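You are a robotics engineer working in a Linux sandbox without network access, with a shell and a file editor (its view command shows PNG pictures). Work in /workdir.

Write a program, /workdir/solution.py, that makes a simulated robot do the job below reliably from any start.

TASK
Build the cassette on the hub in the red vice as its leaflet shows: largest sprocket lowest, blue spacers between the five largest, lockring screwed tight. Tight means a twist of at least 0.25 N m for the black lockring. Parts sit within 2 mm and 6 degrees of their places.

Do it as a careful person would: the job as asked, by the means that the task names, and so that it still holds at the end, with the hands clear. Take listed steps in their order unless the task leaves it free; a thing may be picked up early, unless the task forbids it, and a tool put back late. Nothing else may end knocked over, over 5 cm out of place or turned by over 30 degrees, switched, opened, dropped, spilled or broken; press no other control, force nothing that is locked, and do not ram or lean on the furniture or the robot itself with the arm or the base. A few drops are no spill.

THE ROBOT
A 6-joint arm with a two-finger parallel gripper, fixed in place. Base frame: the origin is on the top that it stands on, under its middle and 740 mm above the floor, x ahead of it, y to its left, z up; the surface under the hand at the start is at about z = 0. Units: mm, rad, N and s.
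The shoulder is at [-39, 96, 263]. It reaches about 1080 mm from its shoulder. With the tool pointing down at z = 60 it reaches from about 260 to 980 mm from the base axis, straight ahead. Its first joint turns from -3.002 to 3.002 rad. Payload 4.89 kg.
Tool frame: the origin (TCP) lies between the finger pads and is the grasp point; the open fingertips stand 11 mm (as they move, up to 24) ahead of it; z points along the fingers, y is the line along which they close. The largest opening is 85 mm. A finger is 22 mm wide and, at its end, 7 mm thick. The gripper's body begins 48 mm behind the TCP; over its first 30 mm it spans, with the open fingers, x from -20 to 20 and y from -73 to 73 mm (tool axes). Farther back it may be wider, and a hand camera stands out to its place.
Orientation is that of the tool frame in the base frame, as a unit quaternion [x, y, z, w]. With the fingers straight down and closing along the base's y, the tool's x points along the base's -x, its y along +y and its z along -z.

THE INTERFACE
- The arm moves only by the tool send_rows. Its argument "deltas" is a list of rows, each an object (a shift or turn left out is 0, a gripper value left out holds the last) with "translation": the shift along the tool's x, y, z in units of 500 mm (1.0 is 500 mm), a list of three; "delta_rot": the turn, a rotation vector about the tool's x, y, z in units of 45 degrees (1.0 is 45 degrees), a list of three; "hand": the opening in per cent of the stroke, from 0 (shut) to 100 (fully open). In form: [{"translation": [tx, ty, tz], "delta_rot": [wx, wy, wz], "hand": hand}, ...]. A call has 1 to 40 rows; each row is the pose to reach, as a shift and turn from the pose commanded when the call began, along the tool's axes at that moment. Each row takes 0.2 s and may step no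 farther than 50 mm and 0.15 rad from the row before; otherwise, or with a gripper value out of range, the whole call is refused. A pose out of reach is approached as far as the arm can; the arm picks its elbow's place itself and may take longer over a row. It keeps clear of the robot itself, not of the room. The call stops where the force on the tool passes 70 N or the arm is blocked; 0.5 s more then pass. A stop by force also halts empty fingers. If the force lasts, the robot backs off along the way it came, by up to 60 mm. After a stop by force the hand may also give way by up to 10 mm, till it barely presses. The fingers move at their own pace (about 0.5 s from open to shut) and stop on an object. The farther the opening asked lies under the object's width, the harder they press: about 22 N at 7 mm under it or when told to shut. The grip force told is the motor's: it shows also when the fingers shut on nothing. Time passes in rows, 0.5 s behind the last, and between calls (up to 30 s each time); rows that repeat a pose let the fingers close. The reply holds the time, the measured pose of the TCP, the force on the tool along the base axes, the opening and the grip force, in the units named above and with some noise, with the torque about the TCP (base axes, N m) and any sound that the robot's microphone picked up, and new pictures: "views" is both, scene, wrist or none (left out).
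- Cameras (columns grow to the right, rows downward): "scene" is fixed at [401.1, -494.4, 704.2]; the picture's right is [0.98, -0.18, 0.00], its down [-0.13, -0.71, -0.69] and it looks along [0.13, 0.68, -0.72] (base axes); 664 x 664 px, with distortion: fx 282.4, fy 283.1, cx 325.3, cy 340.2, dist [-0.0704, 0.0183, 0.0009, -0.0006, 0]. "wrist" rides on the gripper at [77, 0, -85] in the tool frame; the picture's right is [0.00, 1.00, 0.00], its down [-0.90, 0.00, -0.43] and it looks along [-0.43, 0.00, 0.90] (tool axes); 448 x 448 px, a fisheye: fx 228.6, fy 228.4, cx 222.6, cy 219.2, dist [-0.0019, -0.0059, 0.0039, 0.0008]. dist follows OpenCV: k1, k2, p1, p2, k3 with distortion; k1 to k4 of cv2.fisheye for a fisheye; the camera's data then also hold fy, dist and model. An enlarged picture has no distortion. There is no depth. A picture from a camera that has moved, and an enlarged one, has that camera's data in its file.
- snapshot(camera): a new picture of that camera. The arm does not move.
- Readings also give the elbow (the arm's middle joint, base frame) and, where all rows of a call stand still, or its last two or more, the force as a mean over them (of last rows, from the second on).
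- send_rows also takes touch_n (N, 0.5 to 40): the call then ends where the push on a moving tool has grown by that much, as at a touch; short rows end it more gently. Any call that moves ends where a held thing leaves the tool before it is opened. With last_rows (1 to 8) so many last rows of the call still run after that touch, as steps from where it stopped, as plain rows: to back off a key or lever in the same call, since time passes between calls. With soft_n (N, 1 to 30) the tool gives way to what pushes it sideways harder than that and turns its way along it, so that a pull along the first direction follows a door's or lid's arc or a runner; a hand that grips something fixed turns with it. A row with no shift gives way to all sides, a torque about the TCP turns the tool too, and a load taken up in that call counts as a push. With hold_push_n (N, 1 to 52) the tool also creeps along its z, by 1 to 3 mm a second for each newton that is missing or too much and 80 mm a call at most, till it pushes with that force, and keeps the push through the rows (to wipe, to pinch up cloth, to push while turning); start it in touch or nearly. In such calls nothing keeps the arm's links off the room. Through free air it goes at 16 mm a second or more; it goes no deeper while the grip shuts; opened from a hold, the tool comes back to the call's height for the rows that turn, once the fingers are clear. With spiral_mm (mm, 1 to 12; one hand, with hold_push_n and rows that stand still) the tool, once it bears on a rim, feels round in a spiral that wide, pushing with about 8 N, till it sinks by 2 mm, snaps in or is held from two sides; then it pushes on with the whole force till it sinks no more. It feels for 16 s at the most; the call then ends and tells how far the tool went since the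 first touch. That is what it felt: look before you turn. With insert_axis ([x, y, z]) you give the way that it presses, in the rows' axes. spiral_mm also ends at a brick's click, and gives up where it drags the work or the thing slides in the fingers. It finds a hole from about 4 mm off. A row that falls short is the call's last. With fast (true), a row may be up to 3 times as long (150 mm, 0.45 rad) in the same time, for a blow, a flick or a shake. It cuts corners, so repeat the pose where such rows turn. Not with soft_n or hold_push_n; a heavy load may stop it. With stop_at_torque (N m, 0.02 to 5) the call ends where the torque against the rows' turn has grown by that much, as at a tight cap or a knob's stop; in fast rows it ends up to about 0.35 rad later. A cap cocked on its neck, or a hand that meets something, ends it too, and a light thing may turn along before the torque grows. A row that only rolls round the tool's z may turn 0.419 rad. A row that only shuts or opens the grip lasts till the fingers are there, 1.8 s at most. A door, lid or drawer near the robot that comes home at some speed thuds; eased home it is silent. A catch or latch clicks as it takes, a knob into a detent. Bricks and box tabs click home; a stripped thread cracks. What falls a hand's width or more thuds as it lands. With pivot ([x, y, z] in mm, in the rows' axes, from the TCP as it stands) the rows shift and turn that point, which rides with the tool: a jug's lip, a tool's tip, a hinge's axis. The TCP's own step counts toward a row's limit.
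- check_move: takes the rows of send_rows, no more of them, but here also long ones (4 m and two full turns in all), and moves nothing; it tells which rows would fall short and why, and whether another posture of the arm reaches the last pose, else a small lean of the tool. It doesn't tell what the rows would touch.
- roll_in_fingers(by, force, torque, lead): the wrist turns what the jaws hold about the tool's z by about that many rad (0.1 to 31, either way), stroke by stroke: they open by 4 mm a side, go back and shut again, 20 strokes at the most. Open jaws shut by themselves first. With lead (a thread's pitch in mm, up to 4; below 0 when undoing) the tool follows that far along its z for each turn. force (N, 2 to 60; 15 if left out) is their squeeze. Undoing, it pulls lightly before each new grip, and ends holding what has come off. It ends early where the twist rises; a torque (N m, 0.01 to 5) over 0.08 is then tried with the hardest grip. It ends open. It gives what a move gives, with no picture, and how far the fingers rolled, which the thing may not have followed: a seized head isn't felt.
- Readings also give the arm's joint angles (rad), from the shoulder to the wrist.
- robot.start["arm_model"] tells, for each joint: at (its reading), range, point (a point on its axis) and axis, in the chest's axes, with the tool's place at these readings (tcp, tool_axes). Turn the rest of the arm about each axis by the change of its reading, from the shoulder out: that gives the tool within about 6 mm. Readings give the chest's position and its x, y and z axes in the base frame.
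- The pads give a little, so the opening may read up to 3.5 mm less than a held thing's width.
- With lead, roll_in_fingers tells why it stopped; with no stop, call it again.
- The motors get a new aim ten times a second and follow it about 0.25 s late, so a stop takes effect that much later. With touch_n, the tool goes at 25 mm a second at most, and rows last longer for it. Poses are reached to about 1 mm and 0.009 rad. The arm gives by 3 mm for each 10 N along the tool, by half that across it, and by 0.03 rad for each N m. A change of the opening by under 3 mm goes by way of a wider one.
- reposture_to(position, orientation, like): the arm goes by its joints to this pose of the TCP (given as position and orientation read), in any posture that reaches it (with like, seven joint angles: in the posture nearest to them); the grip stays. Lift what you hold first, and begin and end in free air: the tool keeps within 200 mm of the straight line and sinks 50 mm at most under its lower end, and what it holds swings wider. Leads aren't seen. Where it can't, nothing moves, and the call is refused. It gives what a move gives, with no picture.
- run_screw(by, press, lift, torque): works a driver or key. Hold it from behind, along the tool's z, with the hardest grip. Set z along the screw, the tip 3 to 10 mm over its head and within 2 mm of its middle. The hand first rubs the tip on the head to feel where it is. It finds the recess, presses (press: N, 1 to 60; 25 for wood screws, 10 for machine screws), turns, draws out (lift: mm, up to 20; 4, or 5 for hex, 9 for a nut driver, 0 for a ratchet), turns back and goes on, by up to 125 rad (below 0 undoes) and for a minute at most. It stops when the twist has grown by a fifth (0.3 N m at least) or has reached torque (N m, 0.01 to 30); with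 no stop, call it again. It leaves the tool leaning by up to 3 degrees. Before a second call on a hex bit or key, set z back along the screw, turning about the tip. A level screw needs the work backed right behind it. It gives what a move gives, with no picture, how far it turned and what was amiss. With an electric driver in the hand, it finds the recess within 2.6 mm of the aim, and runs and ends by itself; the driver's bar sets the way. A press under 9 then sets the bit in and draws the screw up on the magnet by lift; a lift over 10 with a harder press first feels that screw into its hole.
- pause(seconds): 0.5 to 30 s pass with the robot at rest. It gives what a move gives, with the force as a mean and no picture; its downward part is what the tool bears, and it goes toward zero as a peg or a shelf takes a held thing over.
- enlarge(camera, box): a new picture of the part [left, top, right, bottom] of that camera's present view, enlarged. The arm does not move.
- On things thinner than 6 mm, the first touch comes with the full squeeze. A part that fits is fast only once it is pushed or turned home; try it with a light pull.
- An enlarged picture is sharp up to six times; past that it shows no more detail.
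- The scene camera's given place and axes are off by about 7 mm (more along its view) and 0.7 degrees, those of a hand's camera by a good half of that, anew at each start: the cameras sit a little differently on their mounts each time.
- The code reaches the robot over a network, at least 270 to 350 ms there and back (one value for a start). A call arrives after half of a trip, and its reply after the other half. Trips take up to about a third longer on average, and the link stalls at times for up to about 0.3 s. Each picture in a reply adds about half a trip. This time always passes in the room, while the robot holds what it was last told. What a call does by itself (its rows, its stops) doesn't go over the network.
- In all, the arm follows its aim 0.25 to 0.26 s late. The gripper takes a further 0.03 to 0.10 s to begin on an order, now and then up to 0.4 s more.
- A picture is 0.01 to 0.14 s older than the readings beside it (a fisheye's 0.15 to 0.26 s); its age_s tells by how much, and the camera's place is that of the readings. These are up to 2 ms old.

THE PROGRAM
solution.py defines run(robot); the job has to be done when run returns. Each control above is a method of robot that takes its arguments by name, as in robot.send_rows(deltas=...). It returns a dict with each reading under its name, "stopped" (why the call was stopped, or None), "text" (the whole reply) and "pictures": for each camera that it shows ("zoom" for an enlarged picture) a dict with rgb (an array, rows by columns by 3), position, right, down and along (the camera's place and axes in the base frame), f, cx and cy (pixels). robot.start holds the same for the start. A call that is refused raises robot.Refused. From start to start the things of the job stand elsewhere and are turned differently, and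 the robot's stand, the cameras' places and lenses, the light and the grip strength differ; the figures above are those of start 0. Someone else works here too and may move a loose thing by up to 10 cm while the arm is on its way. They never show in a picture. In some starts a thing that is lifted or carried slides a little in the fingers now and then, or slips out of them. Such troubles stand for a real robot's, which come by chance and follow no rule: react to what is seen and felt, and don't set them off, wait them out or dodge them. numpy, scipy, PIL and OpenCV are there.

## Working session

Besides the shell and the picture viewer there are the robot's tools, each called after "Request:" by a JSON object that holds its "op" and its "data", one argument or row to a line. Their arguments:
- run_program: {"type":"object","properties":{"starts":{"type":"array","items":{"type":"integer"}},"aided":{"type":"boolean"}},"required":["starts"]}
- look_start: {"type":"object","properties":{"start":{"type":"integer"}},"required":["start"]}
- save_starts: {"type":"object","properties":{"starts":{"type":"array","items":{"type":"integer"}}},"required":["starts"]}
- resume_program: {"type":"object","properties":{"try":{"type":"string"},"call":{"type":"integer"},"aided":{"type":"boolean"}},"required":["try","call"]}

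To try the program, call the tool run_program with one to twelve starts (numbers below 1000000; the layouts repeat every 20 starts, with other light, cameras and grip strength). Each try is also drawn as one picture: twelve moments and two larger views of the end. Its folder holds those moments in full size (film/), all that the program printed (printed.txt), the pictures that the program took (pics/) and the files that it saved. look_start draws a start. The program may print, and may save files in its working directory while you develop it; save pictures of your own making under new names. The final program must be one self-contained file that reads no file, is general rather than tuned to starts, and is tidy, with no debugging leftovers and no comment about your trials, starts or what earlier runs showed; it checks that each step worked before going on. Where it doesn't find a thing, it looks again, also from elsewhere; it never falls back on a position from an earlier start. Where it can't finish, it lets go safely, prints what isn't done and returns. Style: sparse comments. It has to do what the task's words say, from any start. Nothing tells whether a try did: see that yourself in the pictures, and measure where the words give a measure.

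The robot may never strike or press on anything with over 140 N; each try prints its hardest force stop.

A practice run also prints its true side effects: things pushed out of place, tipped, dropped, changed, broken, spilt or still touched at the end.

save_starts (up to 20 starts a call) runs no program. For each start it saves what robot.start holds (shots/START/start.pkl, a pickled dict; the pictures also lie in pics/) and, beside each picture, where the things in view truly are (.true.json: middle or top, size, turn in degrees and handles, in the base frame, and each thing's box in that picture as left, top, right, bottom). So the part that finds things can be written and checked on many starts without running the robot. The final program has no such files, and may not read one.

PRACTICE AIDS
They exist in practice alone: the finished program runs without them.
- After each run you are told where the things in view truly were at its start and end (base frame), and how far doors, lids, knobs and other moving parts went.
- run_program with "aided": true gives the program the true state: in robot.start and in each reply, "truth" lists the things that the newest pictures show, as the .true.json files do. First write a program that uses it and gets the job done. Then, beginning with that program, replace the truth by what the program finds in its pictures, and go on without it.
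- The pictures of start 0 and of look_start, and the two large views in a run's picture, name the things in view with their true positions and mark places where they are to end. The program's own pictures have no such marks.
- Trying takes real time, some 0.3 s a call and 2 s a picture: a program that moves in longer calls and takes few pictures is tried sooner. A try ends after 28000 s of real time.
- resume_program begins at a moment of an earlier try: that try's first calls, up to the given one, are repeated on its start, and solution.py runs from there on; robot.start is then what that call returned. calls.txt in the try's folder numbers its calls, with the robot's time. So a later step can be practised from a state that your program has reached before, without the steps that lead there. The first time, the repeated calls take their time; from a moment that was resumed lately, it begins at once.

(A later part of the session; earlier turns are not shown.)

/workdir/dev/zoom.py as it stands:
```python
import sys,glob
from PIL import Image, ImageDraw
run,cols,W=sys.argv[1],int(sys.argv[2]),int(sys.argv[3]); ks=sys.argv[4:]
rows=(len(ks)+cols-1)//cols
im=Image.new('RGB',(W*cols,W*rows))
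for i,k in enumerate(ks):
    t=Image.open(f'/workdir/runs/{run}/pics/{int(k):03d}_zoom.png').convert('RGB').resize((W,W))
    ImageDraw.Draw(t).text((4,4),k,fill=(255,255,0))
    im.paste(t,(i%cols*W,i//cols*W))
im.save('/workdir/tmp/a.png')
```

```bash
cd /workdir && cat src/b_robot.py | sed -n 1,420p
```

```text
# ---------------------------------------------------------------- the arm and its camera

CAMERA_PITCH = 0.4449
MOUNT = Pose(np.array([77.0, 0.0, -84.2]), turn('y', -CAMERA_PITCH) @ turn('z', math.pi / 2))
STROKE = 85.0
STEEP, STEEP_BACK = 1.05, -0.8  # the leans at which the hand still clears the bench, camera up and camera down
NEAREST = 285.0  # any nearer to its first joint, and the arm leans back into the room behind it


class Trouble(Exception):
    """The job can't go on."""


class Mishap(Exception):
    """This attempt at a part has failed."""


def fingertips(gap):
    """How far ahead of the TCP the fingers end."""
    return math.sqrt(57.15 ** 2 - (gap / 2 - 5.4) ** 2) - 32.7


def lower_edge(lean, gap):
    """The middle of the fingertips' lowest edge when the hand leans, in the tool's frame."""
    return np.array([-11 * np.sign(lean), 0, fingertips(gap)])


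def hand_hull(gap):
    """Points round the fingers, their links, the palm and the camera's bracket, in the tool's frame."""
    def box(x0, x1, y, *zs):
        t = np.linspace(0, 1, 25)[:, None]
        corners = np.array([[x0, -y], [x1, -y], [x1, y], [x0, y], [x0, -y]])
        ring = np.vstack([a + t * (b - a) for a, b in zip(corners, corners[1:])])
        return [np.column_stack([ring, np.full(len(ring), z)]) for z in zs]
    palm = [outline(38.0, around(36), z)[:, :3] for z in (-96, -130)]
    return np.vstack(box(-11, 11, gap / 2 + 12, 24, 0) + box(-20, 20, max(70, gap / 2 + 35), -18, -55, -90)
                     + box(-56, 100, 16, -76, -120) + palm)


def lies_low(kind, part):
    return part.tilted or part.p[2] < max(kind.rest - 3, 11)


def hugs_ground(kind, part):
    """Level pads ride up over so thin a plate when it lies flat on the ground."""
    return kind.height < 3 and lies_low(kind, part) and not part.tilted


def by_corner(kind, part, lean):
    """Whether only the lower corners of the leaning pads get down beside a part."""
    return kind.height < 9 and lies_low(kind, part) and abs(lean) > (0.3 if part.tilted else 0.0)


def grip_turns(kind, part, lean):
    """The turns of the hand that set the pads on the tips of two teeth, or a pad's corner on one."""
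    if part.tilted or not kind.teeth:
        return azimuth(part.normal) + np.arange(36) * math.tau / 36
    gaps = part.yaw + np.arange(kind.teeth) * math.tau / kind.teeth
    aside = math.pi / kind.teeth / (1 + kind.teeth % 2) if by_corner(kind, part, lean) else 0.0
    return np.add.outer(gaps + aside, [math.pi / 2, -math.pi / 2]).ravel()


def wrist_turn(pose):
    return wrap(pose.yaw - azimuth(pose.p))


def strain(pose):
    """A cost that keeps the last joint near the middle of its range."""
    twist = abs(wrist_turn(pose))
    return 3 * twist + 100 * (twist > 2.6)


def leg(a, b, step):
    """Poses from a to b, turning the way that keeps the last joint off its stops."""
    spin = wrist_turn(b) - wrist_turn(a) + wrap(azimuth(b.p) - azimuth(a.p))
    lean = Rot.from_matrix((turn('z', spin) @ a.R).T @ b.R).as_rotvec()
    n = max(1, math.ceil(np.linalg.norm(b.p - a.p) / step), math.ceil((abs(spin) + np.linalg.norm(lean)) / 0.14))
    return [Pose(a.p + (b.p - a.p) * t, turn('z', spin * t) @ a.R @ Rot.from_rotvec(lean * t).as_matrix())
            for t in np.arange(1, n + 1) / n]


def nearest(path, point):
    """The pose on a path that lies nearest to a point."""
    poses = [Pose(a.p + (b.p - a.p) * t, b.R) for a, b in zip(path, path[1:]) for t in np.linspace(0, 1, 21)]
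    return min(poses, key=lambda pose: np.linalg.norm(pose.p - point))


class Arm:
    def __init__(self, robot):
        self.robot = robot
        self.lens = robot.start['pictures']['wrist']
        self.foot = np.array(robot.start['arm_model']['point'][0])
        self.mount = MOUNT
        self.read(robot.start)

    def read(self, reply, aim=None):
        """Takes in a reply; aim is the pose that is now commanded, where that is known."""
        self.reply = reply
        self.tool = Pose(np.array(reply['position'], float), Rot.from_quat(reply['orientation']).as_matrix())
        self.gap = reply['finger_gap']
        self.aim = aim if aim is not None and np.linalg.norm(aim.p - self.tool.p) < 7 else self.tool
        return reply

    def rows(self, poses, gap=None):
        rows = []
        for pose in poses:
            d = self.aim.inverse() * pose
            rows.append({'translation': (d.p / 500).tolist(),
                         'delta_rot': (Rot.from_matrix(d.R).as_rotvec() / (math.pi / 4)).tolist()})
            if gap is not None:
                rows[-1]['hand'] = float(np.clip(100 * gap / STROKE, 0, 100))
        return rows

    def send(self, poses, gap=None, **options):
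        start = self.aim
        reply = self.robot.send_rows(deltas=self.rows(poses, gap), **options)
        arrived = not reply['stopped'] and 'out of reach' not in reply['text']
        aim = poses[-1] if arrived and 'hold_push_n' not in options else None
        if "on the row's line" in reply['text']:
            aim = nearest([start] + poses, np.array(reply['position']))
        self.read(reply, aim)
        if not arrived: dbg('   stopped:', str(reply['stopped'])[:60], self.tool.p, reply['contact_force'])  #D
        if 'sound' in reply['text'] or 'heard' in reply['text']: dbg('   SOUND', [l for l in reply['text'].split('\n') if 'sound' in l or 'heard' in l])  #D
        return arrived

    def move(self, *targets, gap=None, step=45.0, **options):
        """Goes through the poses in turn; False if it was stopped or fell short."""
        path = []
        for target in targets:
            path += leg(path[-1] if path else self.aim, target, step)
        return all(self.send(path[k:k + 40], gap, **options) for k in range(0, len(path), 40))

    def trimmed(self, pose):
        """The aim that brings the tool to a pose near by, allowing for how far it now lags its aim."""
        return Pose(pose.p + self.aim.p - self.tool.p, self.aim.R @ self.tool.R.T @ pose.R)

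    def wrist(self, pose):
        """Where the three joints of the wrist are with the tool at this pose, from the hand to the forearm."""
        last = pose.p - 242 * pose.R[:, 2]
        left = heading(azimuth(last - self.foot) + math.acos(min(134 / apart(last, self.foot), 1)))
        link = np.cross(pose.R[:, 2], left)
        middle = last - 100 * link / np.linalg.norm(link)
        return np.array([last, middle, middle - 127 * left])

    def reaches(self, pose):
        return (apart(pose.p, self.foot) > NEAREST - 10 and apart(self.wrist(pose)[2], self.foot) > 135
                and 'fall short' not in self.robot.check_move(deltas=self.rows([pose]))['text'])

    def grip(self, gap):
        self.send([self.aim] * 3, gap)

    def feel_in(self, width):
        """Presses lightly and circles till what is held sinks into its place."""
        self.send([self.aim] * 10, hold_push_n=6, spiral_mm=width, insert_axis=(-self.aim.R[2]).tolist())

    def roll(self, by, **options):
        return self.read(self.robot.roll_in_fingers(by=by, lead=math.copysign(THREAD_PITCH, by), **options))

    def picture(self, box):
        """An enlarged picture. Its camera's place is a second reading of the tool's pose, so both are blended."""
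        pic = self.robot.enlarge(camera='wrist', box=[int(round(v)) for v in box])['pictures']['zoom']
        told = camera_of(pic) * MOUNT.inverse()
        self.tool = Pose(0.6 * told.p + 0.4 * np.array(self.reply['position']), told.R)
        pic = seen_from(pic, self.tool * self.mount)
        keep(pic, self.tool)  #D
        return pic

    def look(self, centre, radius):
        rim = centre + radius * np.array([heading(t) for t in around(16)])
        uv = project(seen_from(self.lens, self.tool * self.mount), rim)
        half = float(np.clip(np.ptp(uv, axis=0).max() / 2, 32, 150))
        u, v = ((uv.max(0) + uv.min(0)) / 2).clip(half, len(self.lens['rgb']) - 1 - half)
        return self.picture([u - half, v - half, u + half, v + half])


# ---------------------------------------------------------------- the job

class Job:
    def __init__(self, robot):
        self.arm = Arm(robot)
        self.white = np.zeros(2)
        self.hub = None
        self.built = []
        self.seen = []
        self.bad_grips = []
        self.resting = None
        self.bench = grid(level([0, 0, 0]), 1200, 4)
        self.room = np.full(self.bench.shape[:2], 999.0)
        self.bare = np.zeros(self.bench.shape[:2], np.uint8)

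    @property
    def cruise(self):
        """A height of the TCP at which anything held clears the axle."""
        return (self.hub.p[2] if self.hub else HUB_HEIGHT) + AXLE_TOP + 45

    @property
    def stack_top(self):
        return self.hub.p[2] + SEAT + sum(kind.height for kind in self.built)

    @property
    def to_do(self):
        return (STACK + [LOCKRING])[len(self.built):]

    def overhead(self, pose):
        """A pose raised to the cruising height, where the arm needs more room from its foot."""
        out = max(NEAREST + 30 - apart(pose.p, self.arm.foot), 0) * heading(azimuth(pose.p - self.arm.foot))
        return pose.shifted(out + UP * max(self.cruise - pose.p[2], 0))

    def travel(self, target, **options):
        """Up, across and down to a pose."""
        route = [self.overhead(pose) for pose in (self.arm.aim, target) if pose.p[2] < self.cruise - 3]
        return self.arm.move(*route, target, **options)

    def hover(self, camera_place, yaw, pitch=0.0, roll=0.0):
        R = hand_down(camera_place, yaw).R @ turn('y', pitch) @ turn('x', roll)
        return Pose(camera_place - R @ self.arm.mount.p, R)

    # ------------------------------------------------------------ finding the hub

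    def vice_places(self):
        arm = self.arm
        guesses = [g for pic in arm.robot.start['pictures'].values() for g in vice_guesses(pic)]
        yield from (at for _, at in sorted(guesses, key=lambda g: -g[0])[:4])
        for side in (0.0, 0.7, -0.7):
            yaw = 0.4 + side
            self.travel(hand_down(450 * heading(yaw) + 420 * UP, yaw))
            pic = arm.robot.snapshot(camera='wrist')['pictures']['wrist']
            yield from (at for _, at in vice_guesses(pic)[:2])

    def find_hub(self):
        arm = self.arm
        for guess in self.vice_places():
            top = np.array([guess[0], guess[1], HUB_HEIGHT])
            high = self.hover(top + 290 * UP, azimuth(top))
            if not arm.reaches(high) or not self.travel(high, gap=STROKE):
                continue
            pic = arm.look(top, 110)
            self.white = white_point(*sample(pic, grid(level(top - HUB_HEIGHT * UP), 200, 2)))
            top = hub_top(pic, top, 75)
            plate = None if top is None else vice_angle(pic, top, self.white)
            if plate is not None and self.measure_hub(top, plate):
                return
        raise Trouble('the hub in the red vice was not found')

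    def measure_hub(self, top, plate):
        """Looks straight down on the hub with the hand in several attitudes, which also calibrates the camera."""
        arm, views = self.arm, []
        arm.mount, hub = MOUNT, level(top, plate)
        for height, side, pitch, roll in ((190, 0, 0, 0), (190, 0, 0.7, 0), (130, 1.4, 0, 0), (200, 1.4, 0.3, 0.4),
                                          (290, 0, 0.1, 0), (130, -1.4, 0, 0), (200, -1.4, 0.3, -0.4),
                                          (150, 0, -0.1, 0)):
            pose = self.hover(hub.p + height * UP, azimuth(top) + side, pitch, roll)
            if not arm.reaches(pose) or not arm.move(pose):
                continue
            pic = arm.look(hub.p, 30 if views else 34)
            centre = hub_top(pic, hub.p, 14)
            if centre is None:
                continue
            turns = [hub.yaw] if views else plate + np.arange(5) * SPLINE / 5
            found, quality = max((fit(pic, HUB_EDGES, level(centre, t), (14, 10, 7, 5, 3, 2)) for t in turns),
                                 key=lambda r: r[1])
            dbg('hub view', found.p, deg(found.yaw), deg(found.tilt), quality)  #D
            if quality > 0.55:
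                views.append((pic, arm.tool, find_edges(pic, HUB_EDGES, found, 1.5)))
                hub, arm.mount, jitter = calibrate(views, level(found.p, found.yaw), MOUNT)
                dbg('    ->', hub.p, deg(hub.yaw), arm.mount.p, deg(Rot.from_matrix(arm.mount.R @ MOUNT.R.T).as_rotvec()), jitter)  #D
            elif not views:
                return False
        if len(views) < 5 or jitter > 1.0:
            return False
        yaw = min(hub.yaw + np.arange(9) * SPLINE, key=lambda t: abs(wrap(t - plate, math.pi / 2)))
        self.hub = level(hub.p, wrap(yaw))
        dbg('HUB', self.hub.p, deg(self.hub.yaw), 'white', self.white)  #D
        return True

    # ------------------------------------------------------------ finding the parts

    def posts(self):
        """The hub and what is on it as round posts: radius and height."""
        top = self.hub.p[2]
        heights = top + SEAT + np.cumsum([kind.height for kind in self.built])
        return [(29.5, top + SEAT - 4), (17.5, top + 0.6), (9.0, top + AXLE_TOP),
                *zip([kind.radius for kind in self.built], heights)]

    def behind_hub(self, pic, points, margin=4.0):
        """Which points the hub hides."""
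        hidden = np.zeros(points.shape[:-1], bool)
        eye = pic['position'] - points
        across = self.hub.p[:2] - points[..., :2]
        for radius, height in self.posts():
            last = (height - points[..., 2]) / eye[..., 2]
            t = np.clip((across * eye[..., :2]).sum(-1) / (eye[..., :2] ** 2).sum(-1).clip(1e-6), 0, last)
            hidden |= (last > 0.005) & (np.linalg.norm(across - t[..., None] * eye[..., :2], axis=-1) < radius + margin)
        return hidden

    def survey(self, side):
        """Notes the parts and the standing leaflets seen from high over the hub, with the hand turned aside."""
        centre = self.hub.p * [1, 1, 0]
        self.travel(hand_down(centre + 350 * UP, azimuth(centre) + side), gap=STROKE)
        points = grid(level(centre + 16 * UP), 470, 1)
        workable = np.linalg.norm((points - self.arm.foot)[..., :2], axis=-1) > NEAREST
        for box in ([20, 40, 240, 260], [208, 40, 428, 260]):
            pic = self.arm.picture(box)
            rgb, ok = sample(pic, points)
            ok &= ~self.behind_hub(pic, points)
            maps = colours(rgb, ok, self.white)
            grounded = band_mean(maps['bench'] + maps['wood'] - 0.3 * ok, 1, 30, 60) > 0
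            for kind in dict.fromkeys(self.to_do):
                scores = part_score(rgb, maps, 1, kind)
                if kind.teeth and kind is self.to_do[0]:
                    scores = np.maximum(scores, 0.25 + 0.4 * plate_score(maps, 1, kind))
                for score, place in peaks(scores * (ok & workable & grounded), points, 20, 0.4, 8):
                    self.seen.append((kind, score, place))
            rgb, ok = sample(pic, self.bench)
            ok &= ~self.behind_hub(pic, self.bench)
            maps = colours(rgb, ok, self.white)
            self.bare[ok] = maps['bench'][ok]
            paper = cv2.morphologyEx((maps['paper'] > 0.5).astype(np.uint8), cv2.MORPH_CLOSE, disc(3))
            paper = cv2.morphologyEx(paper, cv2.MORPH_OPEN, disc(10))
            self.room = np.minimum(self.room, 4 * cv2.distanceTransform(1 - paper, cv2.DIST_L2, 3).clip(0, 250))
        dbg('seen', [(k.name[:2], [(int(p[0]), int(p[1])) for p in self.likely(k)[:4 if k is SPACER else 2]]) for k in dict.fromkeys(self.to_do)])  #D

    def likely(self, kind):
        """Where this part may lie, the best place first. Among dark rings, nearness to the hub counts too."""
        def doubt(sighting):
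            _, score, place = sighting
            likest = max(s[1] for s in self.seen if apart(s[2], place) < 10)
            return apart(place, self.hub.p) / (500 if kind is LOCKRING else 5000) - score + max(likest - score, 0)
        places = []
        for _, _, place in sorted((s for s in self.seen if s[0] is kind), key=doubt):
            if all(apart(place, other) > 20 for other in places):
                places.append(place)
        return places

    def refit(self, pic, kind, guess, search):
        """A part's pose near a close guess, and how well it fits."""
        found = fit(pic, kind.edges, guess, (8, 5, 3, 2))
        if found[1] >= (0.75 if kind.teeth else 0.6):
            return found
        pose, quality = match_part(pic, kind, guess, self.white, search)
        if kind.teeth and quality > 0:
            # Lugs are faint against another sprocket, so a turn by whole teeth needs a clearly better fit.
            turned = (pose.inverse() * guess).yaw
            back = level([0, 0, 0], turned - wrap(turned, math.tau / kind.teeth))
            found = best([found, fit(pic, kind.edges, pose * back, (3, 2))])
            quality -= 0.06
        return best([found, (pose, quality)])

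    def inspect(self, kind, place, heights, view=0):
        """A closer look from above for a part with its top near these heights: its pose and the picture, or None."""
        def hub_in_the_way(yaw):
            return -round(min(apart(place - 45 * heading(yaw), self.hub.p), 110))
        yaw = sorted((azimuth(place) + side for side in (0, 1.3, -1.3, 2.4, -2.4)), key=hub_in_the_way)[view]
        self.travel(self.overhead(hand_down(place, yaw)), gap=STROKE)
        planes = [level([place[0], place[1], z]) for z in heights]
        pic = self.arm.look(planes[0].p, kind.radius + 22)
        slopes = [Pose(planes[0].p, Rot.from_rotvec(0.5 * heading(t)).as_matrix()) for t in around(10)]
        fits = []
        for guesses in (planes, slopes):
            for shape in dict.fromkeys([kind, FACE_DOWN.get(kind, kind)]):
                fits += [match_part(pic, shape, guess, self.white, 18) for guess in guesses]
            pose, quality = best(fits)
            if quality >= 0.6:
                break
        dbg(' inspect', kind.name, pose.p, deg(pose.yaw), deg(pose.tilt), quality)  #D
        return (pose, pic) if quality > 0.58 and min(heights) - 8 < pose.p[2] < max(heights) + 20 else None

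    def locate(self, kind):
        for attempt, sides in enumerate([(), (0.0, 1.57), (-0.8, 0.8), (-1.57, 2.4)]):
            if sides:
                self.seen = []
            for side in sides:
                self.survey(side)
            for place in self.likely(kind)[:attempt + 1]:
                found = self.inspect(kind, place, (kind.rest, kind.height + 3), max(attempt - 1, 0))
                if found:
                    return found
        raise Trouble(f'the {kind.name} was not found')

    # ------------------------------------------------------------ picking up

    def clearance(self, tool, gap):
        """How far hand and wrist, coming down to this pose, stay from the hub and what else is on the bench."""
        if apart(tool.p, self.hub.p) < 25:
            return 20.0
        hand = hand_hull(gap)
        hull = np.vstack([hand @ tool.R.T + tool.p, self.arm.wrist(tool)])
        girth, z = np.r_[np.zeros(len(hand)), [62] * 3], hull[:, 2]
        x, y, _ = ((hull - self.hub.p) @ self.hub.R).T
        offs = [(np.hypot(x, y) - radius, height) for radius, height in self.posts()]
        offs += [(np.maximum(abs(x) - dx, abs(y - middle) - dy), height) for middle, dx, dy, height in VICE]
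        cells = ((hull - self.bench[0, 0])[:, 1::-1] / 4).T
        room, bare = (ndi.map_coordinates(m, cells, order=1, mode='nearest') for m in (self.room, self.bare))
        clutter = np.r_[np.where(hand[:, 2] < 0, 20 * (bare[:len(hand)] == 0), -99), [45] * 3]
        gaps = [np.maximum(off, z - height) for off, height in offs] + [room + 0.35 * z.clip(0) - 4, z - clutter]
        return float((np.array(gaps) - girth).min())

    @staticmethod
    def grasp_pose(kind, part, yaw, lean):
        """The hand stands square to the part, but for a lean about the line along which it closes."""
        normal = part.normal
        slant = Rot.align_vectors([normal], [UP])[0].as_rotvec()
        if part.tilted and kind.height < 4:
            # Upright fingers get deeper beside a thin part whose lower edge is on the ground.
            slant *= max(0.0, 1 - 0.25 / part.tilt)
        R = Rot.from_rotvec(slant).as_matrix() @ turn('z', yaw) @ DOWN @ turn('y', lean)
        if by_corner(kind, part, lean):
            tips = placed(outline(kind.radius, around(kind.teeth or 360), -kind.bite), part)
            across = tips @ R[:, 1]
            depth = 4.0 if part.tilted else 1.1
            corner = lower_edge(lean, kind.width) - R.T @ heading(yaw) * depth / math.tan(2 * lean)
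            return Pose((tips[across.argmin()] + tips[across.argmax()]) / 2 - R @ corner, R)
        bite = kind.bite - 7 * abs(math.sin(lean))
        # What props up a tilted part lies under its higher half, so the fingers keep to the lower one.
        downhill = 7.5 * np.clip(R[:2, 0] @ normal[:2] / 0.07, -1, 1) * np.cross(R[:, 1], -normal)
        return Pose(part.p + downhill - normal * bite - R[:, 2] * fingertips(kind.width), R)

    def plan_grasp(self, kind, part, pic):
```

```bash
cd /workdir && cat src/b_robot.py | sed -n 420,830p
```

```text
    def plan_grasp(self, kind, part, pic):
        """The hand's turn and lean: pads on the tips of two teeth, clear of the rails and of what stands near."""
        on_rails = not part.tilted and abs(part.p[2] - RAIL_TOP - kind.height) < 4.5
        rails = rail_direction(pic, part, kind, self.white) if on_rails else None
        along = 0.0 if kind.teeth or rails is None else rails
        lean_cost = {lean: 45 * abs(lean) for lean in (0, 0.2, -0.2, 0.35, -0.35)}
        if hugs_ground(kind, part):
            lean_cost = {1.0: 0, 0.85: 8, 0.7: 16, -0.7: 22, 0.35: 30, -0.35: 30}
        elif lies_low(kind, part):
            lean_cost.update({0.55: 25, -0.55: 25})
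        out = kind.radius + np.linspace(2, 13, 12)
        tips = np.array([[[x, side * y, 0] for x in range(-11, 12) for y in out] for side in (1, -1)])

        def footing(yaw):
            """How free the ground is where the fingertips would come down."""
            rgb, ok = sample(pic, tips @ turn('z', yaw).T + part.p)
            under = colours(rgb, ok, self.white)
            score = 30 * ((under['bench'] + under['wood']).mean() - 1)
            if rails is None:
                clutter = np.log(rgb.mean(-1) + 5).std(1).max()
                slope = abs(math.sin(yaw - azimuth(part.normal))) if part.tilted else 0.0
                return score - 100 * clutter - 60 * slope
            off = abs(wrap(yaw - rails, math.pi))
            return score - 5 * off - 10 * max(0.0, 14 - (kind.width / 2 * math.cos(off) - 11 * math.sin(off)))

        def merit(plan):
            yaw, lean = plan
            tool = self.grasp_pose(kind, part, yaw, lean)
            clearance = self.clearance(tool, kind.width + 10)
            score = min(clearance, 20) + 3 * min(clearance - 6, 0) - lean_cost[lean] - strain(tool)
            if kind.teeth:
                score -= 15 * (abs(wrap(yaw + self.hub.yaw - part.yaw - azimuth(self.hub.p))) > 2.4)
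            return score + footing(yaw) - 25 * sum(abs(wrap(yaw - bad, math.pi)) < 0.4 for bad in self.bad_grips)
        plans = [(along + yaw, lean) for lean in lean_cost for yaw in grip_turns(kind, part, lean)]
        for plan in sorted(plans, key=merit, reverse=True)[:30]:
            if self.arm.reaches(self.grasp_pose(kind, part, *plan)):
                dbg(' plan', deg(plan[0]), plan[1], 'rails', None if rails is None else deg(rails), 'merit', merit(plan), 'clear', self.clearance(self.grasp_pose(kind, part, *plan), kind.width + 10))  #D
                return plan
        raise Trouble(f'the {kind.name} is out of reach')

    def straddle(self, kind, part, grasp):
        """Brings the open fingers down on both sides of a part; how far below its top they get."""
        arm = self.arm
        # The fingers reach farther as they shut, so close to the ground the open ones first feel for it.
        low = lies_low(kind, part)
        opening = min(kind.width + (6 if low else 10), STROKE)
        growth = (fingertips(opening) - fingertips(kind.width)) * (grasp.R[:, 2] @ part.normal)
        arm.move(grasp.shifted(9 * part.normal), step=5, touch_n=4, gap=opening)
        for _ in range(3):
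            reached = arm.move(arm.trimmed(grasp.shifted(-growth * low * part.normal)), step=2, touch_n=4)
            miss = grasp.R.T @ (arm.tool.p - grasp.p)
            if low or not reached or (abs(miss[2]) < 0.7 and abs(miss).max() < 1.6):
                break
        dbg(' down', miss, reached)  #D
        if low or not reached:
            arm.move(arm.aim.shifted(growth * part.normal), step=2)
        return kind.bite if reached else kind.bite + miss[2] - growth

    def pick(self, kind, part, pic, plan=None):
        """Takes up a part and gives its pose in the hand."""
        arm = self.arm
        plan = plan or self.plan_grasp(kind, part, pic)
        opening = min(kind.width + 10, STROKE)
        near = self.grasp_pose(kind, part, *plan).shifted(25 * part.normal)
        self.travel(self.overhead(near), gap=opening)
        guard = {'touch_n': 8} if self.clearance(near.shifted(-25 * part.normal), opening) < 8 else {}
        if not arm.move(near, **guard):
            self.bad_grips.append(plan[0])
            raise Mishap('the way to it is blocked')
        seen, quality = self.refit(arm.look(part.p, kind.radius + 8), kind, part, 6)
        dbg(' again', seen.p, deg(seen.yaw), deg(seen.tilt), quality)  #D
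        if quality < 0.4 and part.tilted:
            seen = part  # from here a leaning part may show more wall than face
        elif quality < 0.4 or (kind.teeth and abs(wrap(seen.yaw - part.yaw, math.tau / kind.teeth)) > 0.06):
            raise Mishap('it has moved')
        grasp = self.grasp_pose(kind, seen, *plan)
        depth = self.straddle(kind, seen, grasp)
        if depth < 2.0 and seen.tilted:
            depth = self.straddle(kind, seen, grasp.shifted(4 * heading(azimuth(seen.normal)) - 4 * seen.tilt * UP))
        if depth > 0.8:
            arm.grip(kind.width - 6)
        dbg(' gripped', arm.gap, kind.width, arm.reply['grip_force'], (arm.tool.inverse() * seen).p, arm.reply['contact_force'])  #D
        if not self.holding(kind):
            self.bad_grips.append(plan[0])
            raise Mishap('the fingers did not get hold of it')
        self.resting = arm.aim
        self.seen = [s for s in self.seen if apart(s[2], part.p) > 20]
        held = arm.tool.inverse() * seen
        held.p[1] = 0.0
        if not lies_low(kind, seen):
            arm.grip(0)
        self.carry(kind, arm.move(arm.aim.shifted(12 * UP), step=4))
        if lies_low(kind, seen) and not by_corner(kind, seen, plan[1]):
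            arm.grip(0)
            dbg(' shut', arm.gap - kind.width, arm.reply['grip_force'])  #D
            self.carry(kind)
        return held

    def holding(self, kind):
        return kind.width - 5 < self.arm.gap < 2 * kind.radius + 2 and self.arm.reply['grip_force'] > 5

    def carry(self, kind, arrived=True):
        if not self.holding(kind):
            raise Mishap('it slipped out')
        if not arrived:
            raise Mishap('the arm was stopped')

    def let_go(self, kind):
        """Lays a held part down at its resting place, and lifts the open hand clear."""
        arm = self.arm
        if self.resting is not None and self.holding(kind):
            if apart(arm.aim.p, self.resting.p) > 3:
                self.travel(self.resting.shifted(30 * UP))
            arm.move(self.resting, step=3, touch_n=3)
            self.seen.append((kind, 1.0, self.resting.p))
        if arm.gap < kind.width + 4:
            arm.grip(min(kind.width + 10, STROKE))
        self.resting = None
        self.rise()

    def rise(self):
        if self.arm.aim.p[2] < self.cruise - 3:
            self.arm.move(self.overhead(self.arm.aim))

    def cramped(self, kind, part, attempt):
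        """A fallen part is pulled clear at once if it lies flat by the vice, else when it can't be taken."""
        by_vice = apart(part.p, self.hub.p) < 115
        if attempt < 2:
            return by_vice and lies_low(kind, part) and not part.tilted
        return attempt % 3 == 2 and part.p[2] < 45 and (by_vice or part.tilted)

    def drag_clear(self, kind, part):
        """Hooks the shut fingers into a fallen part and pulls it out onto the open bench, if there is a way."""
        arm = self.arm
        pic = arm.look(part.p, 140)
        lane = np.array([[[x, y, 0] for x in range(0, 140, 2)] for y in range(-30, 31, 2)])

        def openness(way):
            ground = colours(*sample(pic, lane @ turn('z', way).T + part.p * [1, 1, 0]), self.white)
            return ground['bench'].mean() - 4 * ground['wood'][10:-10].mean()
        way = max(around(36), key=openness)
        pull, over = 90 * heading(way), part.p + (kind.bore - 9) * heading(way) + (8 + 30 * part.tilt) * UP

        def hook(yaw, lean):
            R = turn('z', yaw) @ DOWN @ turn('y', lean)
            return Pose(over - R @ lower_edge(lean, 0), R)

        def merit(tool):
            return min(self.clearance(tool, 0), self.clearance(tool.shifted(pull), 0), 20) - strain(tool)
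        hooks = sorted((hook(yaw, lean) for yaw in around(24) for lean in (0.4, 0.7, -0.4, -0.7)), key=merit)
        tool = next(filter(arm.reaches, hooks[:-20:-1]), None)
        dbg(' drag', deg(way), openness(way), None if tool is None else (merit(tool), self.clearance(tool, 0), deg(tool.tilt)))  #D
        if tool is None or openness(way) < 0.4:
            return
        self.travel(self.overhead(tool), gap=0)
        if arm.move(tool, touch_n=8):
            for _ in range(4):
                arm.move(arm.aim.shifted(-30 * UP), step=2, touch_n=3)
                dbg('  hooked', arm.tool.p - tool.p + [0, 0, over[2]])  #D
                if not arm.move(arm.aim.shifted(pull / 4), step=5, touch_n=10):
                    break
            self.seen = [(kind, 1.0, part.p + arm.tool.p - tool.p - 7 * heading(way))]
        self.rise()
        raise Mishap('it lay too close to other things')

    def bare_spot(self):
        """The middle of the widest stretch of bare bench in easy reach."""
        free = 4 * cv2.distanceTransform(cv2.morphologyEx(self.bare, cv2.MORPH_CLOSE, disc(2)), cv2.DIST_L2, 3)
        reach, from_hub = (np.linalg.norm((self.bench - p)[..., :2], axis=-1) for p in (self.arm.foot, self.hub.p))
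        found = peaks(free * (abs(reach - 570) < 130) * (from_hub < 400) * (self.room > 200), self.bench, 50, 60, 1)
        dbg(' spot', found)  #D
        if not found:
            raise Trouble('there is no room to turn a part over')
        return found[0][1]

    def turn_over(self, kind, part, pic):
        """Takes a part from the bare bench with a steep lean, and leans back till it topples off its edge."""
        arm, spot, shape = self.arm, self.bare_spot(), FACE_DOWN.get(kind, kind)
        held = self.pick(shape, part, pic)
        swing = azimuth(spot) - azimuth(part.p)
        self.resting = level(spot + (shape.height - 2) * UP, part.yaw + swing) * held.inverse()
        self.let_go(kind)
        part, pic = self.inspect(kind, spot, (shape.height,)) or (None, None)
        if part is None or part.tilted or not upside_down(pic, kind, part):
            raise Mishap('it has moved')
        # The wrist swings out sideways, away from the hub.
        aside = azimuth(spot) + math.copysign(math.pi / 2, wrap(azimuth(spot) - azimuth(self.hub.p)))
        yaw = min(grip_turns(shape, part, STEEP), key=lambda t: abs(wrap(t - aside)))
        held = self.pick(shape, part, pic, (yaw, STEEP))
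        R = turn('z', yaw + math.pi) @ DOWN @ turn('y', STEEP_BACK)
        on_edge = Pose(spot + (kind.radius - 4) * UP - R @ held.p, R)
        self.carry(kind, arm.move(arm.aim.shifted(30 * UP), on_edge.shifted(25 * UP)))
        self.resting = on_edge
        self.let_go(kind)

    # ------------------------------------------------------------ putting on

    def in_hand(self, kind, held, search):
        """Measures afresh how a part lies between the fingers."""
        arm = self.arm
        pic = arm.look((arm.tool * held).p, kind.radius + search + 2)
        guess = arm.tool * held
        pose, quality = self.refit(pic, kind, guess, search)
        dbg(' in hand', (arm.tool.inverse() * pose).p, 'moved', (arm.tool.inverse() * pose).p - held.p, 'tilt', deg(pose.tilt), 'dyaw', deg(wrap(pose.yaw - guess.yaw)), quality, arm.gap)  #D
        if quality < 0.4:
            raise Mishap('it has shifted in the fingers')
        return arm.tool.inverse() * pose

    def onto_hub(self, kind, held, yaw, underside):
        """The tool's pose that sets the held part level on the hub's axis, its underside at that height."""
        return level([self.hub.p[0], self.hub.p[1], underside + kind.height], yaw) * held.inverse()

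    def part_yaw(self, kind, held):
        """A sprocket goes on turned as the leaflet draws it, or by whole splines from that."""
        def feasible(yaw):
            tool = self.onto_hub(kind, held, yaw, self.hub.p[2])
            return abs(wrist_turn(tool)) < 2.5 and (tool.tilt < 0.4 or self.arm.reaches(tool))
        if kind.teeth:
            yaws = self.hub.yaw + SPLINE * np.array([0, 1, -1, 2, -2, 3, -3, 4, -4])
            return next(filter(feasible, yaws), self.hub.yaw)
        tool = self.arm.tool
        return (tool * held).yaw + wrap(azimuth(self.hub.p) - tool.yaw)

    def lowest(self, kind, held):
        """How low a held part's underside can go before it seats or the fingertips meet a sprocket."""
        if kind is LOCKRING:
            return self.hub.p[2]
        corners = np.array([[x, y * self.arm.gap / 2, fingertips(self.arm.gap)] for x in (-11, 11) for y in (-1, 1)])
        overhang = -((corners - held.p) @ held.R[:, 2]).min() - kind.height
        if self.built and self.built[-1] is SPACER:
            overhang -= SPACER.height
        return self.stack_top + (max(overhang, 0.0) if self.built else 0.0)

    def lower(self, kind, held, yaw):
        """Lowers a held part from just over the hub; whether it is far enough on to be let go."""
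        arm, top, lowest = self.arm, self.hub.p[2], self.lowest(kind, held)

        def underside():
            return (arm.tool * held).p[2] - kind.height
        arm.move(*(arm.trimmed(self.onto_hub(kind, held, yaw, z)) for z in (max(top, lowest) + 1.5, lowest - 1.5)),
                 step=2, touch_n=5)
        dbg(' lowered: top', underside() - top, 'lowest', underside() - lowest, 'xy', ((arm.tool * held).p - self.hub.p)[:2], arm.reply['contact_force'])  #D
        if lowest < top + 0.7 and underside() > min(lowest + 0.6, top - 2) and self.holding(kind):
            arm.feel_in(2)
            dbg(' felt: top', underside() - top, 'lowest', underside() - lowest, 'xy', ((arm.tool * held).p - self.hub.p)[:2], arm.reply['contact_force'])  #D
        if lowest + 1.5 < underside() < top - 3 and self.holding(kind):
            arm.move(arm.aim.shifted((lowest - 1 - underside()) * UP), step=2, touch_n=8)
            dbg(' pushed: lowest', underside() - lowest)  #D
        self.carry(kind)
        return apart((arm.tool * held).p, self.hub.p) < 2.5 and underside() < max(top - 3, lowest + 0.8)

    def slide_on(self, kind, held):
        """Carries a part over the axle and lets it go on the splines or the thread; gives its turn."""
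        arm, top = self.arm, self.hub.p[2]
        over = self.onto_hub(kind, held, self.part_yaw(kind, held), top + AXLE_TOP + 14)
        self.carry(kind, self.travel(over.shifted(50 * over.R[:, 0] * [1, 1, 0])))
        held = self.in_hand(kind, held, 10)
        yaw = self.part_yaw(kind, held)
        self.carry(kind, arm.move(self.onto_hub(kind, held, yaw, top + AXLE_TOP + 8)))
        for twist in (0.0, 0.04, -0.04, 0.0):
            arm.move(self.onto_hub(kind, held, yaw + twist, max(top, self.lowest(kind, held)) + 3), step=5, touch_n=4)
            self.carry(kind)
            held = self.in_hand(kind, held, 4)
            dbg(' off', (arm.tool * held).p - self.hub.p, deg(wrap((arm.tool * held).yaw - yaw)), deg((arm.tool * held).tilt))  #D
            if self.lower(kind, held, yaw + twist):
                arm.grip(min(kind.width + 9, STROKE))
                self.resting = None
                return yaw
            arm.move(arm.aim.shifted(4 * UP), step=2)
        raise Mishap('it does not go on')

    def seated(self, kind, yaw):
        """Whether the picture shows the part lying flat at its height in the stack."""
        want = level([self.hub.p[0], self.hub.p[1], self.stack_top + kind.height], yaw)
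        pic = self.arm.look(want.p, kind.radius + 6)

        def visible(edges):
            return edges[~self.behind_hub(pic, placed(edges, want), 0.8)]
        rim = visible(kind.rim)
        if kind.teeth:
            pose, quality = fit(pic, rim, want, (10, 7, 5, 3, 2))
        else:
            pose, _ = fit(pic, rim, want, (14, 10, 8), free=(2,))
            face = placed(visible(outline(kind.radius - 1, around(60))), pose)
            quality = colours(*sample(pic, face[None]), self.white)['blue'].mean()
        rise = pose.p[2] - want.p[2]
        dbg(' seated', rise, 'yaw', deg(wrap(pose.yaw - yaw)), 'tilt', deg(pose.tilt), quality, len(rim))  #D
        return quality > 0.42 and -2.6 < rise < (0.4 if kind.teeth else 2.0) and not pose.tilted

    def on_hub(self, kind):
        heights = np.linspace(self.hub.p[2], self.stack_top, 3) + kind.height
        return next(filter(None, (self.inspect(kind, self.hub.p, heights, view) for view in (0, 3, 4))), None)

    def press_home(self, kind, yaw):
        """Pushes a part down the splines with the fingertips; whether they get down to its proper height."""
        arm, gap, top = self.arm, 37.5, self.stack_top + kind.height
        centre = self.hub.p * [1, 1, 0] + fingertips(gap) * UP
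        above = hand_down(centre + (self.hub.p[2] + AXLE_TOP + 5) * UP, yaw)
        arm.move(above)
        arm.grip(gap)
        arm.move(arm.trimmed(hand_down(centre + (top - 5) * UP, yaw)), step=2, touch_n=7)
        felt = arm.tool.p[2] - fingertips(gap) - top
        dbg(' pressed', felt, arm.gap, arm.reply['contact_force'])  #D
        arm.move(above, step=8)
        arm.grip(STROKE)
        return felt < 0.5

    def seat(self, kind, yaw):
        """Checks that a part has gone all the way down, and pushes it there if it hangs."""
        if self.seated(kind, yaw):
            return
        found = self.on_hub(kind)
        if found and apart(found[0].p, self.hub.p) > 1.5:
            raise Mishap('it lies askew on the hub')
        down = any(self.press_home(kind, azimuth(self.hub.p) + side) for side in (0, 0.8, -0.8))
        if not (down and self.seated(kind, yaw)):
            raise Mishap('it is not seated')

    def put_on(self, kind, part, pic):
        if kind is not LOCKRING:
            self.seat(kind, self.slide_on(kind, self.pick(kind, part, pic)))
            return
        if apart(part.p, self.hub.p) > 1.5:
            self.slide_on(kind, self.pick(kind, part, pic))
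        self.screw_down()

    # ------------------------------------------------------------ the lockring

    def ring_height(self, guess):
        """How far the lockring's top stands over the splines."""
        pic = self.arm.look(self.hub.p + guess * UP, 30)
        ring, quality = match_part(pic, LOCKRING, level(self.hub.p + guess * UP), self.white, 4)
        dbg(' ring', ring.p - self.hub.p, deg(ring.tilt), quality)  #D
        if quality < 0.4 or apart(ring.p, self.hub.p) > 3:
            raise Mishap('it is not on the thread')
        return ring.p[2] - self.hub.p[2]

    def screw_down(self):
        """Turns the lockring in short runs, looks at its height after each, and tightens it once it is down."""
        arm, torque = self.arm, 0.4
        height = self.ring_height(LOCKRING.height)
        for _ in range(9):
            hold = hand_down(self.hub.p + UP * (height - 5.7 + fingertips(LOCKRING.width)), arm.aim.yaw)
            arm.move(hold.shifted(3 * UP), step=8, touch_n=5, gap=52)
            arm.move(arm.trimmed(hold), step=2, touch_n=5)
            mark(self, 'roll')  #D
            left = (height - LOCKRING_HOME) / THREAD_PITCH * math.tau
            reply = arm.roll(min(12.5, left - 4)) if left > 10 else arm.roll(10.0, torque=torque)
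            dbg(' rolled', reply.get('fingers rolled'), reply.get('strokes'), reply['stopped'], arm.tool.p, arm.gap)  #D
            sunk = reply.get('fingers rolled', 0.0) / math.tau * THREAD_PITCH
            height = self.ring_height(max(height - sunk, LOCKRING_HOME))
            if reply['stopped'] and height > LOCKRING_HOME + 1.5:
                print('The lockring binds before it is down, so it is undone and started afresh.')
                arm.roll(-6.0)
                arm.grip(52)
                height = self.ring_height(height)
            elif left <= 10:
                if 'torque asked for' in reply['text']:
                    return
                torque = max(torque - 0.03, 0.31)
        raise Trouble('the lockring did not come tight')

    # ------------------------------------------------------------ the whole

    def add(self, kind):
        """Fits one part. After a mishap it is taken from wherever it then lies, which may be on the hub."""
        fallen, self.bad_grips = None, []
        for attempt in range(14):
            mark(self, kind.name)  #D
            try:
                part, pic = fallen or self.locate(kind)
                if self.cramped(kind, part, attempt):
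                    self.drag_clear(kind, part)
                if attempt and upside_down(pic, kind, part):
                    self.turn_over(kind, part, pic)
                    raise Mishap('it lay upside down')
                self.put_on(kind, part, pic)
                return
            except Mishap as mishap:
                print(f'Trying the {kind.name} again: {mishap}.')
                dbg('MISHAP', mishap)  #D
            self.let_go(kind)
            fallen = None
            if apart(self.arm.tool.p, self.hub.p) < 130:
                fallen = self.on_hub(kind)
                if kind is not LOCKRING and self.seated(kind, (fallen[0] if fallen else self.hub).yaw):
                    return
        raise Trouble(f'the {kind.name} could not be fitted')

    def build(self):
        if self.hub is None:  #D
            self.find_hub()  #D
        #F self.find_hub()
        while self.to_do:
            kind = self.to_do[0]
            self.add(kind)
            self.built.append(kind)
        self.rise()


def run(robot):
    job = Job(robot)
    try:
        job.build()
        print('The cassette is built and its lockring is tight.')
    except (Trouble, robot.Refused) as trouble:
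        print(f'Stopped: {trouble}. Not fitted:', ', '.join(kind.name for kind in job.to_do))
        if job.to_do:
            job.let_go(job.to_do[0])
```

```bash
cd /workdir && python3 dev/zoom.py 049_start5003 2 500 221 228 && ls runs/049_start5003 && tail -150 runs/049_start5003/calls.txt | cut -c1-200 | head -80
```

```text
calls.txt
film
film.png
pics
printed.txt
solution.py
167 305.5 s send_rows
168 305.9 s enlarge
169 307.7 s send_rows
170 309.6 s send_rows
171 311.2 s send_rows
172 312.7 s send_rows
173 314.1 s send_rows
174 317.0 s send_rows
175 317.3 s enlarge
176 318.7 s send_rows
177 320.4 s send_rows
178 320.7 s enlarge
179 322.8 s send_rows
180 327.6 s send_rows
181 329.2 s send_rows
182 329.6 s enlarge
183 333.0 s send_rows
184 333.3 s enlarge
185 334.3 s check_move
186 337.3 s send_rows
187 339.0 s send_rows
188 339.4 s enlarge
189 341.2 s send_rows
190 343.0 s send_rows
191 344.6 s send_rows
192 346.1 s send_rows
193 347.5 s send_rows
194 351.8 s send_rows
195 352.1 s enlarge
196 356.6 s send_rows
197 359.6 s send_rows
198 361.3 s send_rows
199 363.0 s send_rows
200 366.1 s send_rows
201 366.4 s enlarge
202 371.4 s check_move
203 372.8 s send_rows
204 374.5 s send_rows
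205 374.8 s enlarge
206 376.6 s send_rows
207 378.7 s send_rows
208 379.7 s send_rows
209 381.4 s send_rows
210 382.8 s send_rows
211 384.2 s send_rows
212 387.6 s send_rows
213 387.9 s enlarge
214 389.5 s send_rows
215 391.1 s send_rows
216 391.5 s enlarge
217 393.7 s send_rows
218 395.4 s send_rows
219 395.8 s enlarge
220 398.0 s send_rows
221 398.3 s enlarge
222 399.4 s check_move
223 402.0 s send_rows
224 403.6 s send_rows
225 403.9 s enlarge
226 405.8 s send_rows
227 407.4 s send_rows
228 409.2 s send_rows
229 410.6 s send_rows
230 412.1 s send_rows
231 414.6 s send_rows
232 414.9 s enlarge
233 416.4 s send_rows
234 418.1 s send_rows
235 418.5 s enlarge
236 420.7 s send_rows
237 422.3 s send_rows
238 422.7 s enlarge
239 425.7 s send_rows
240 426.0 s enlarge
241 428.1 s check_move
242 430.6 s send_rows
243 432.2 s send_rows
244 432.6 s enlarge
245 434.5 s send_rows
246 436.1 s send_rows
```

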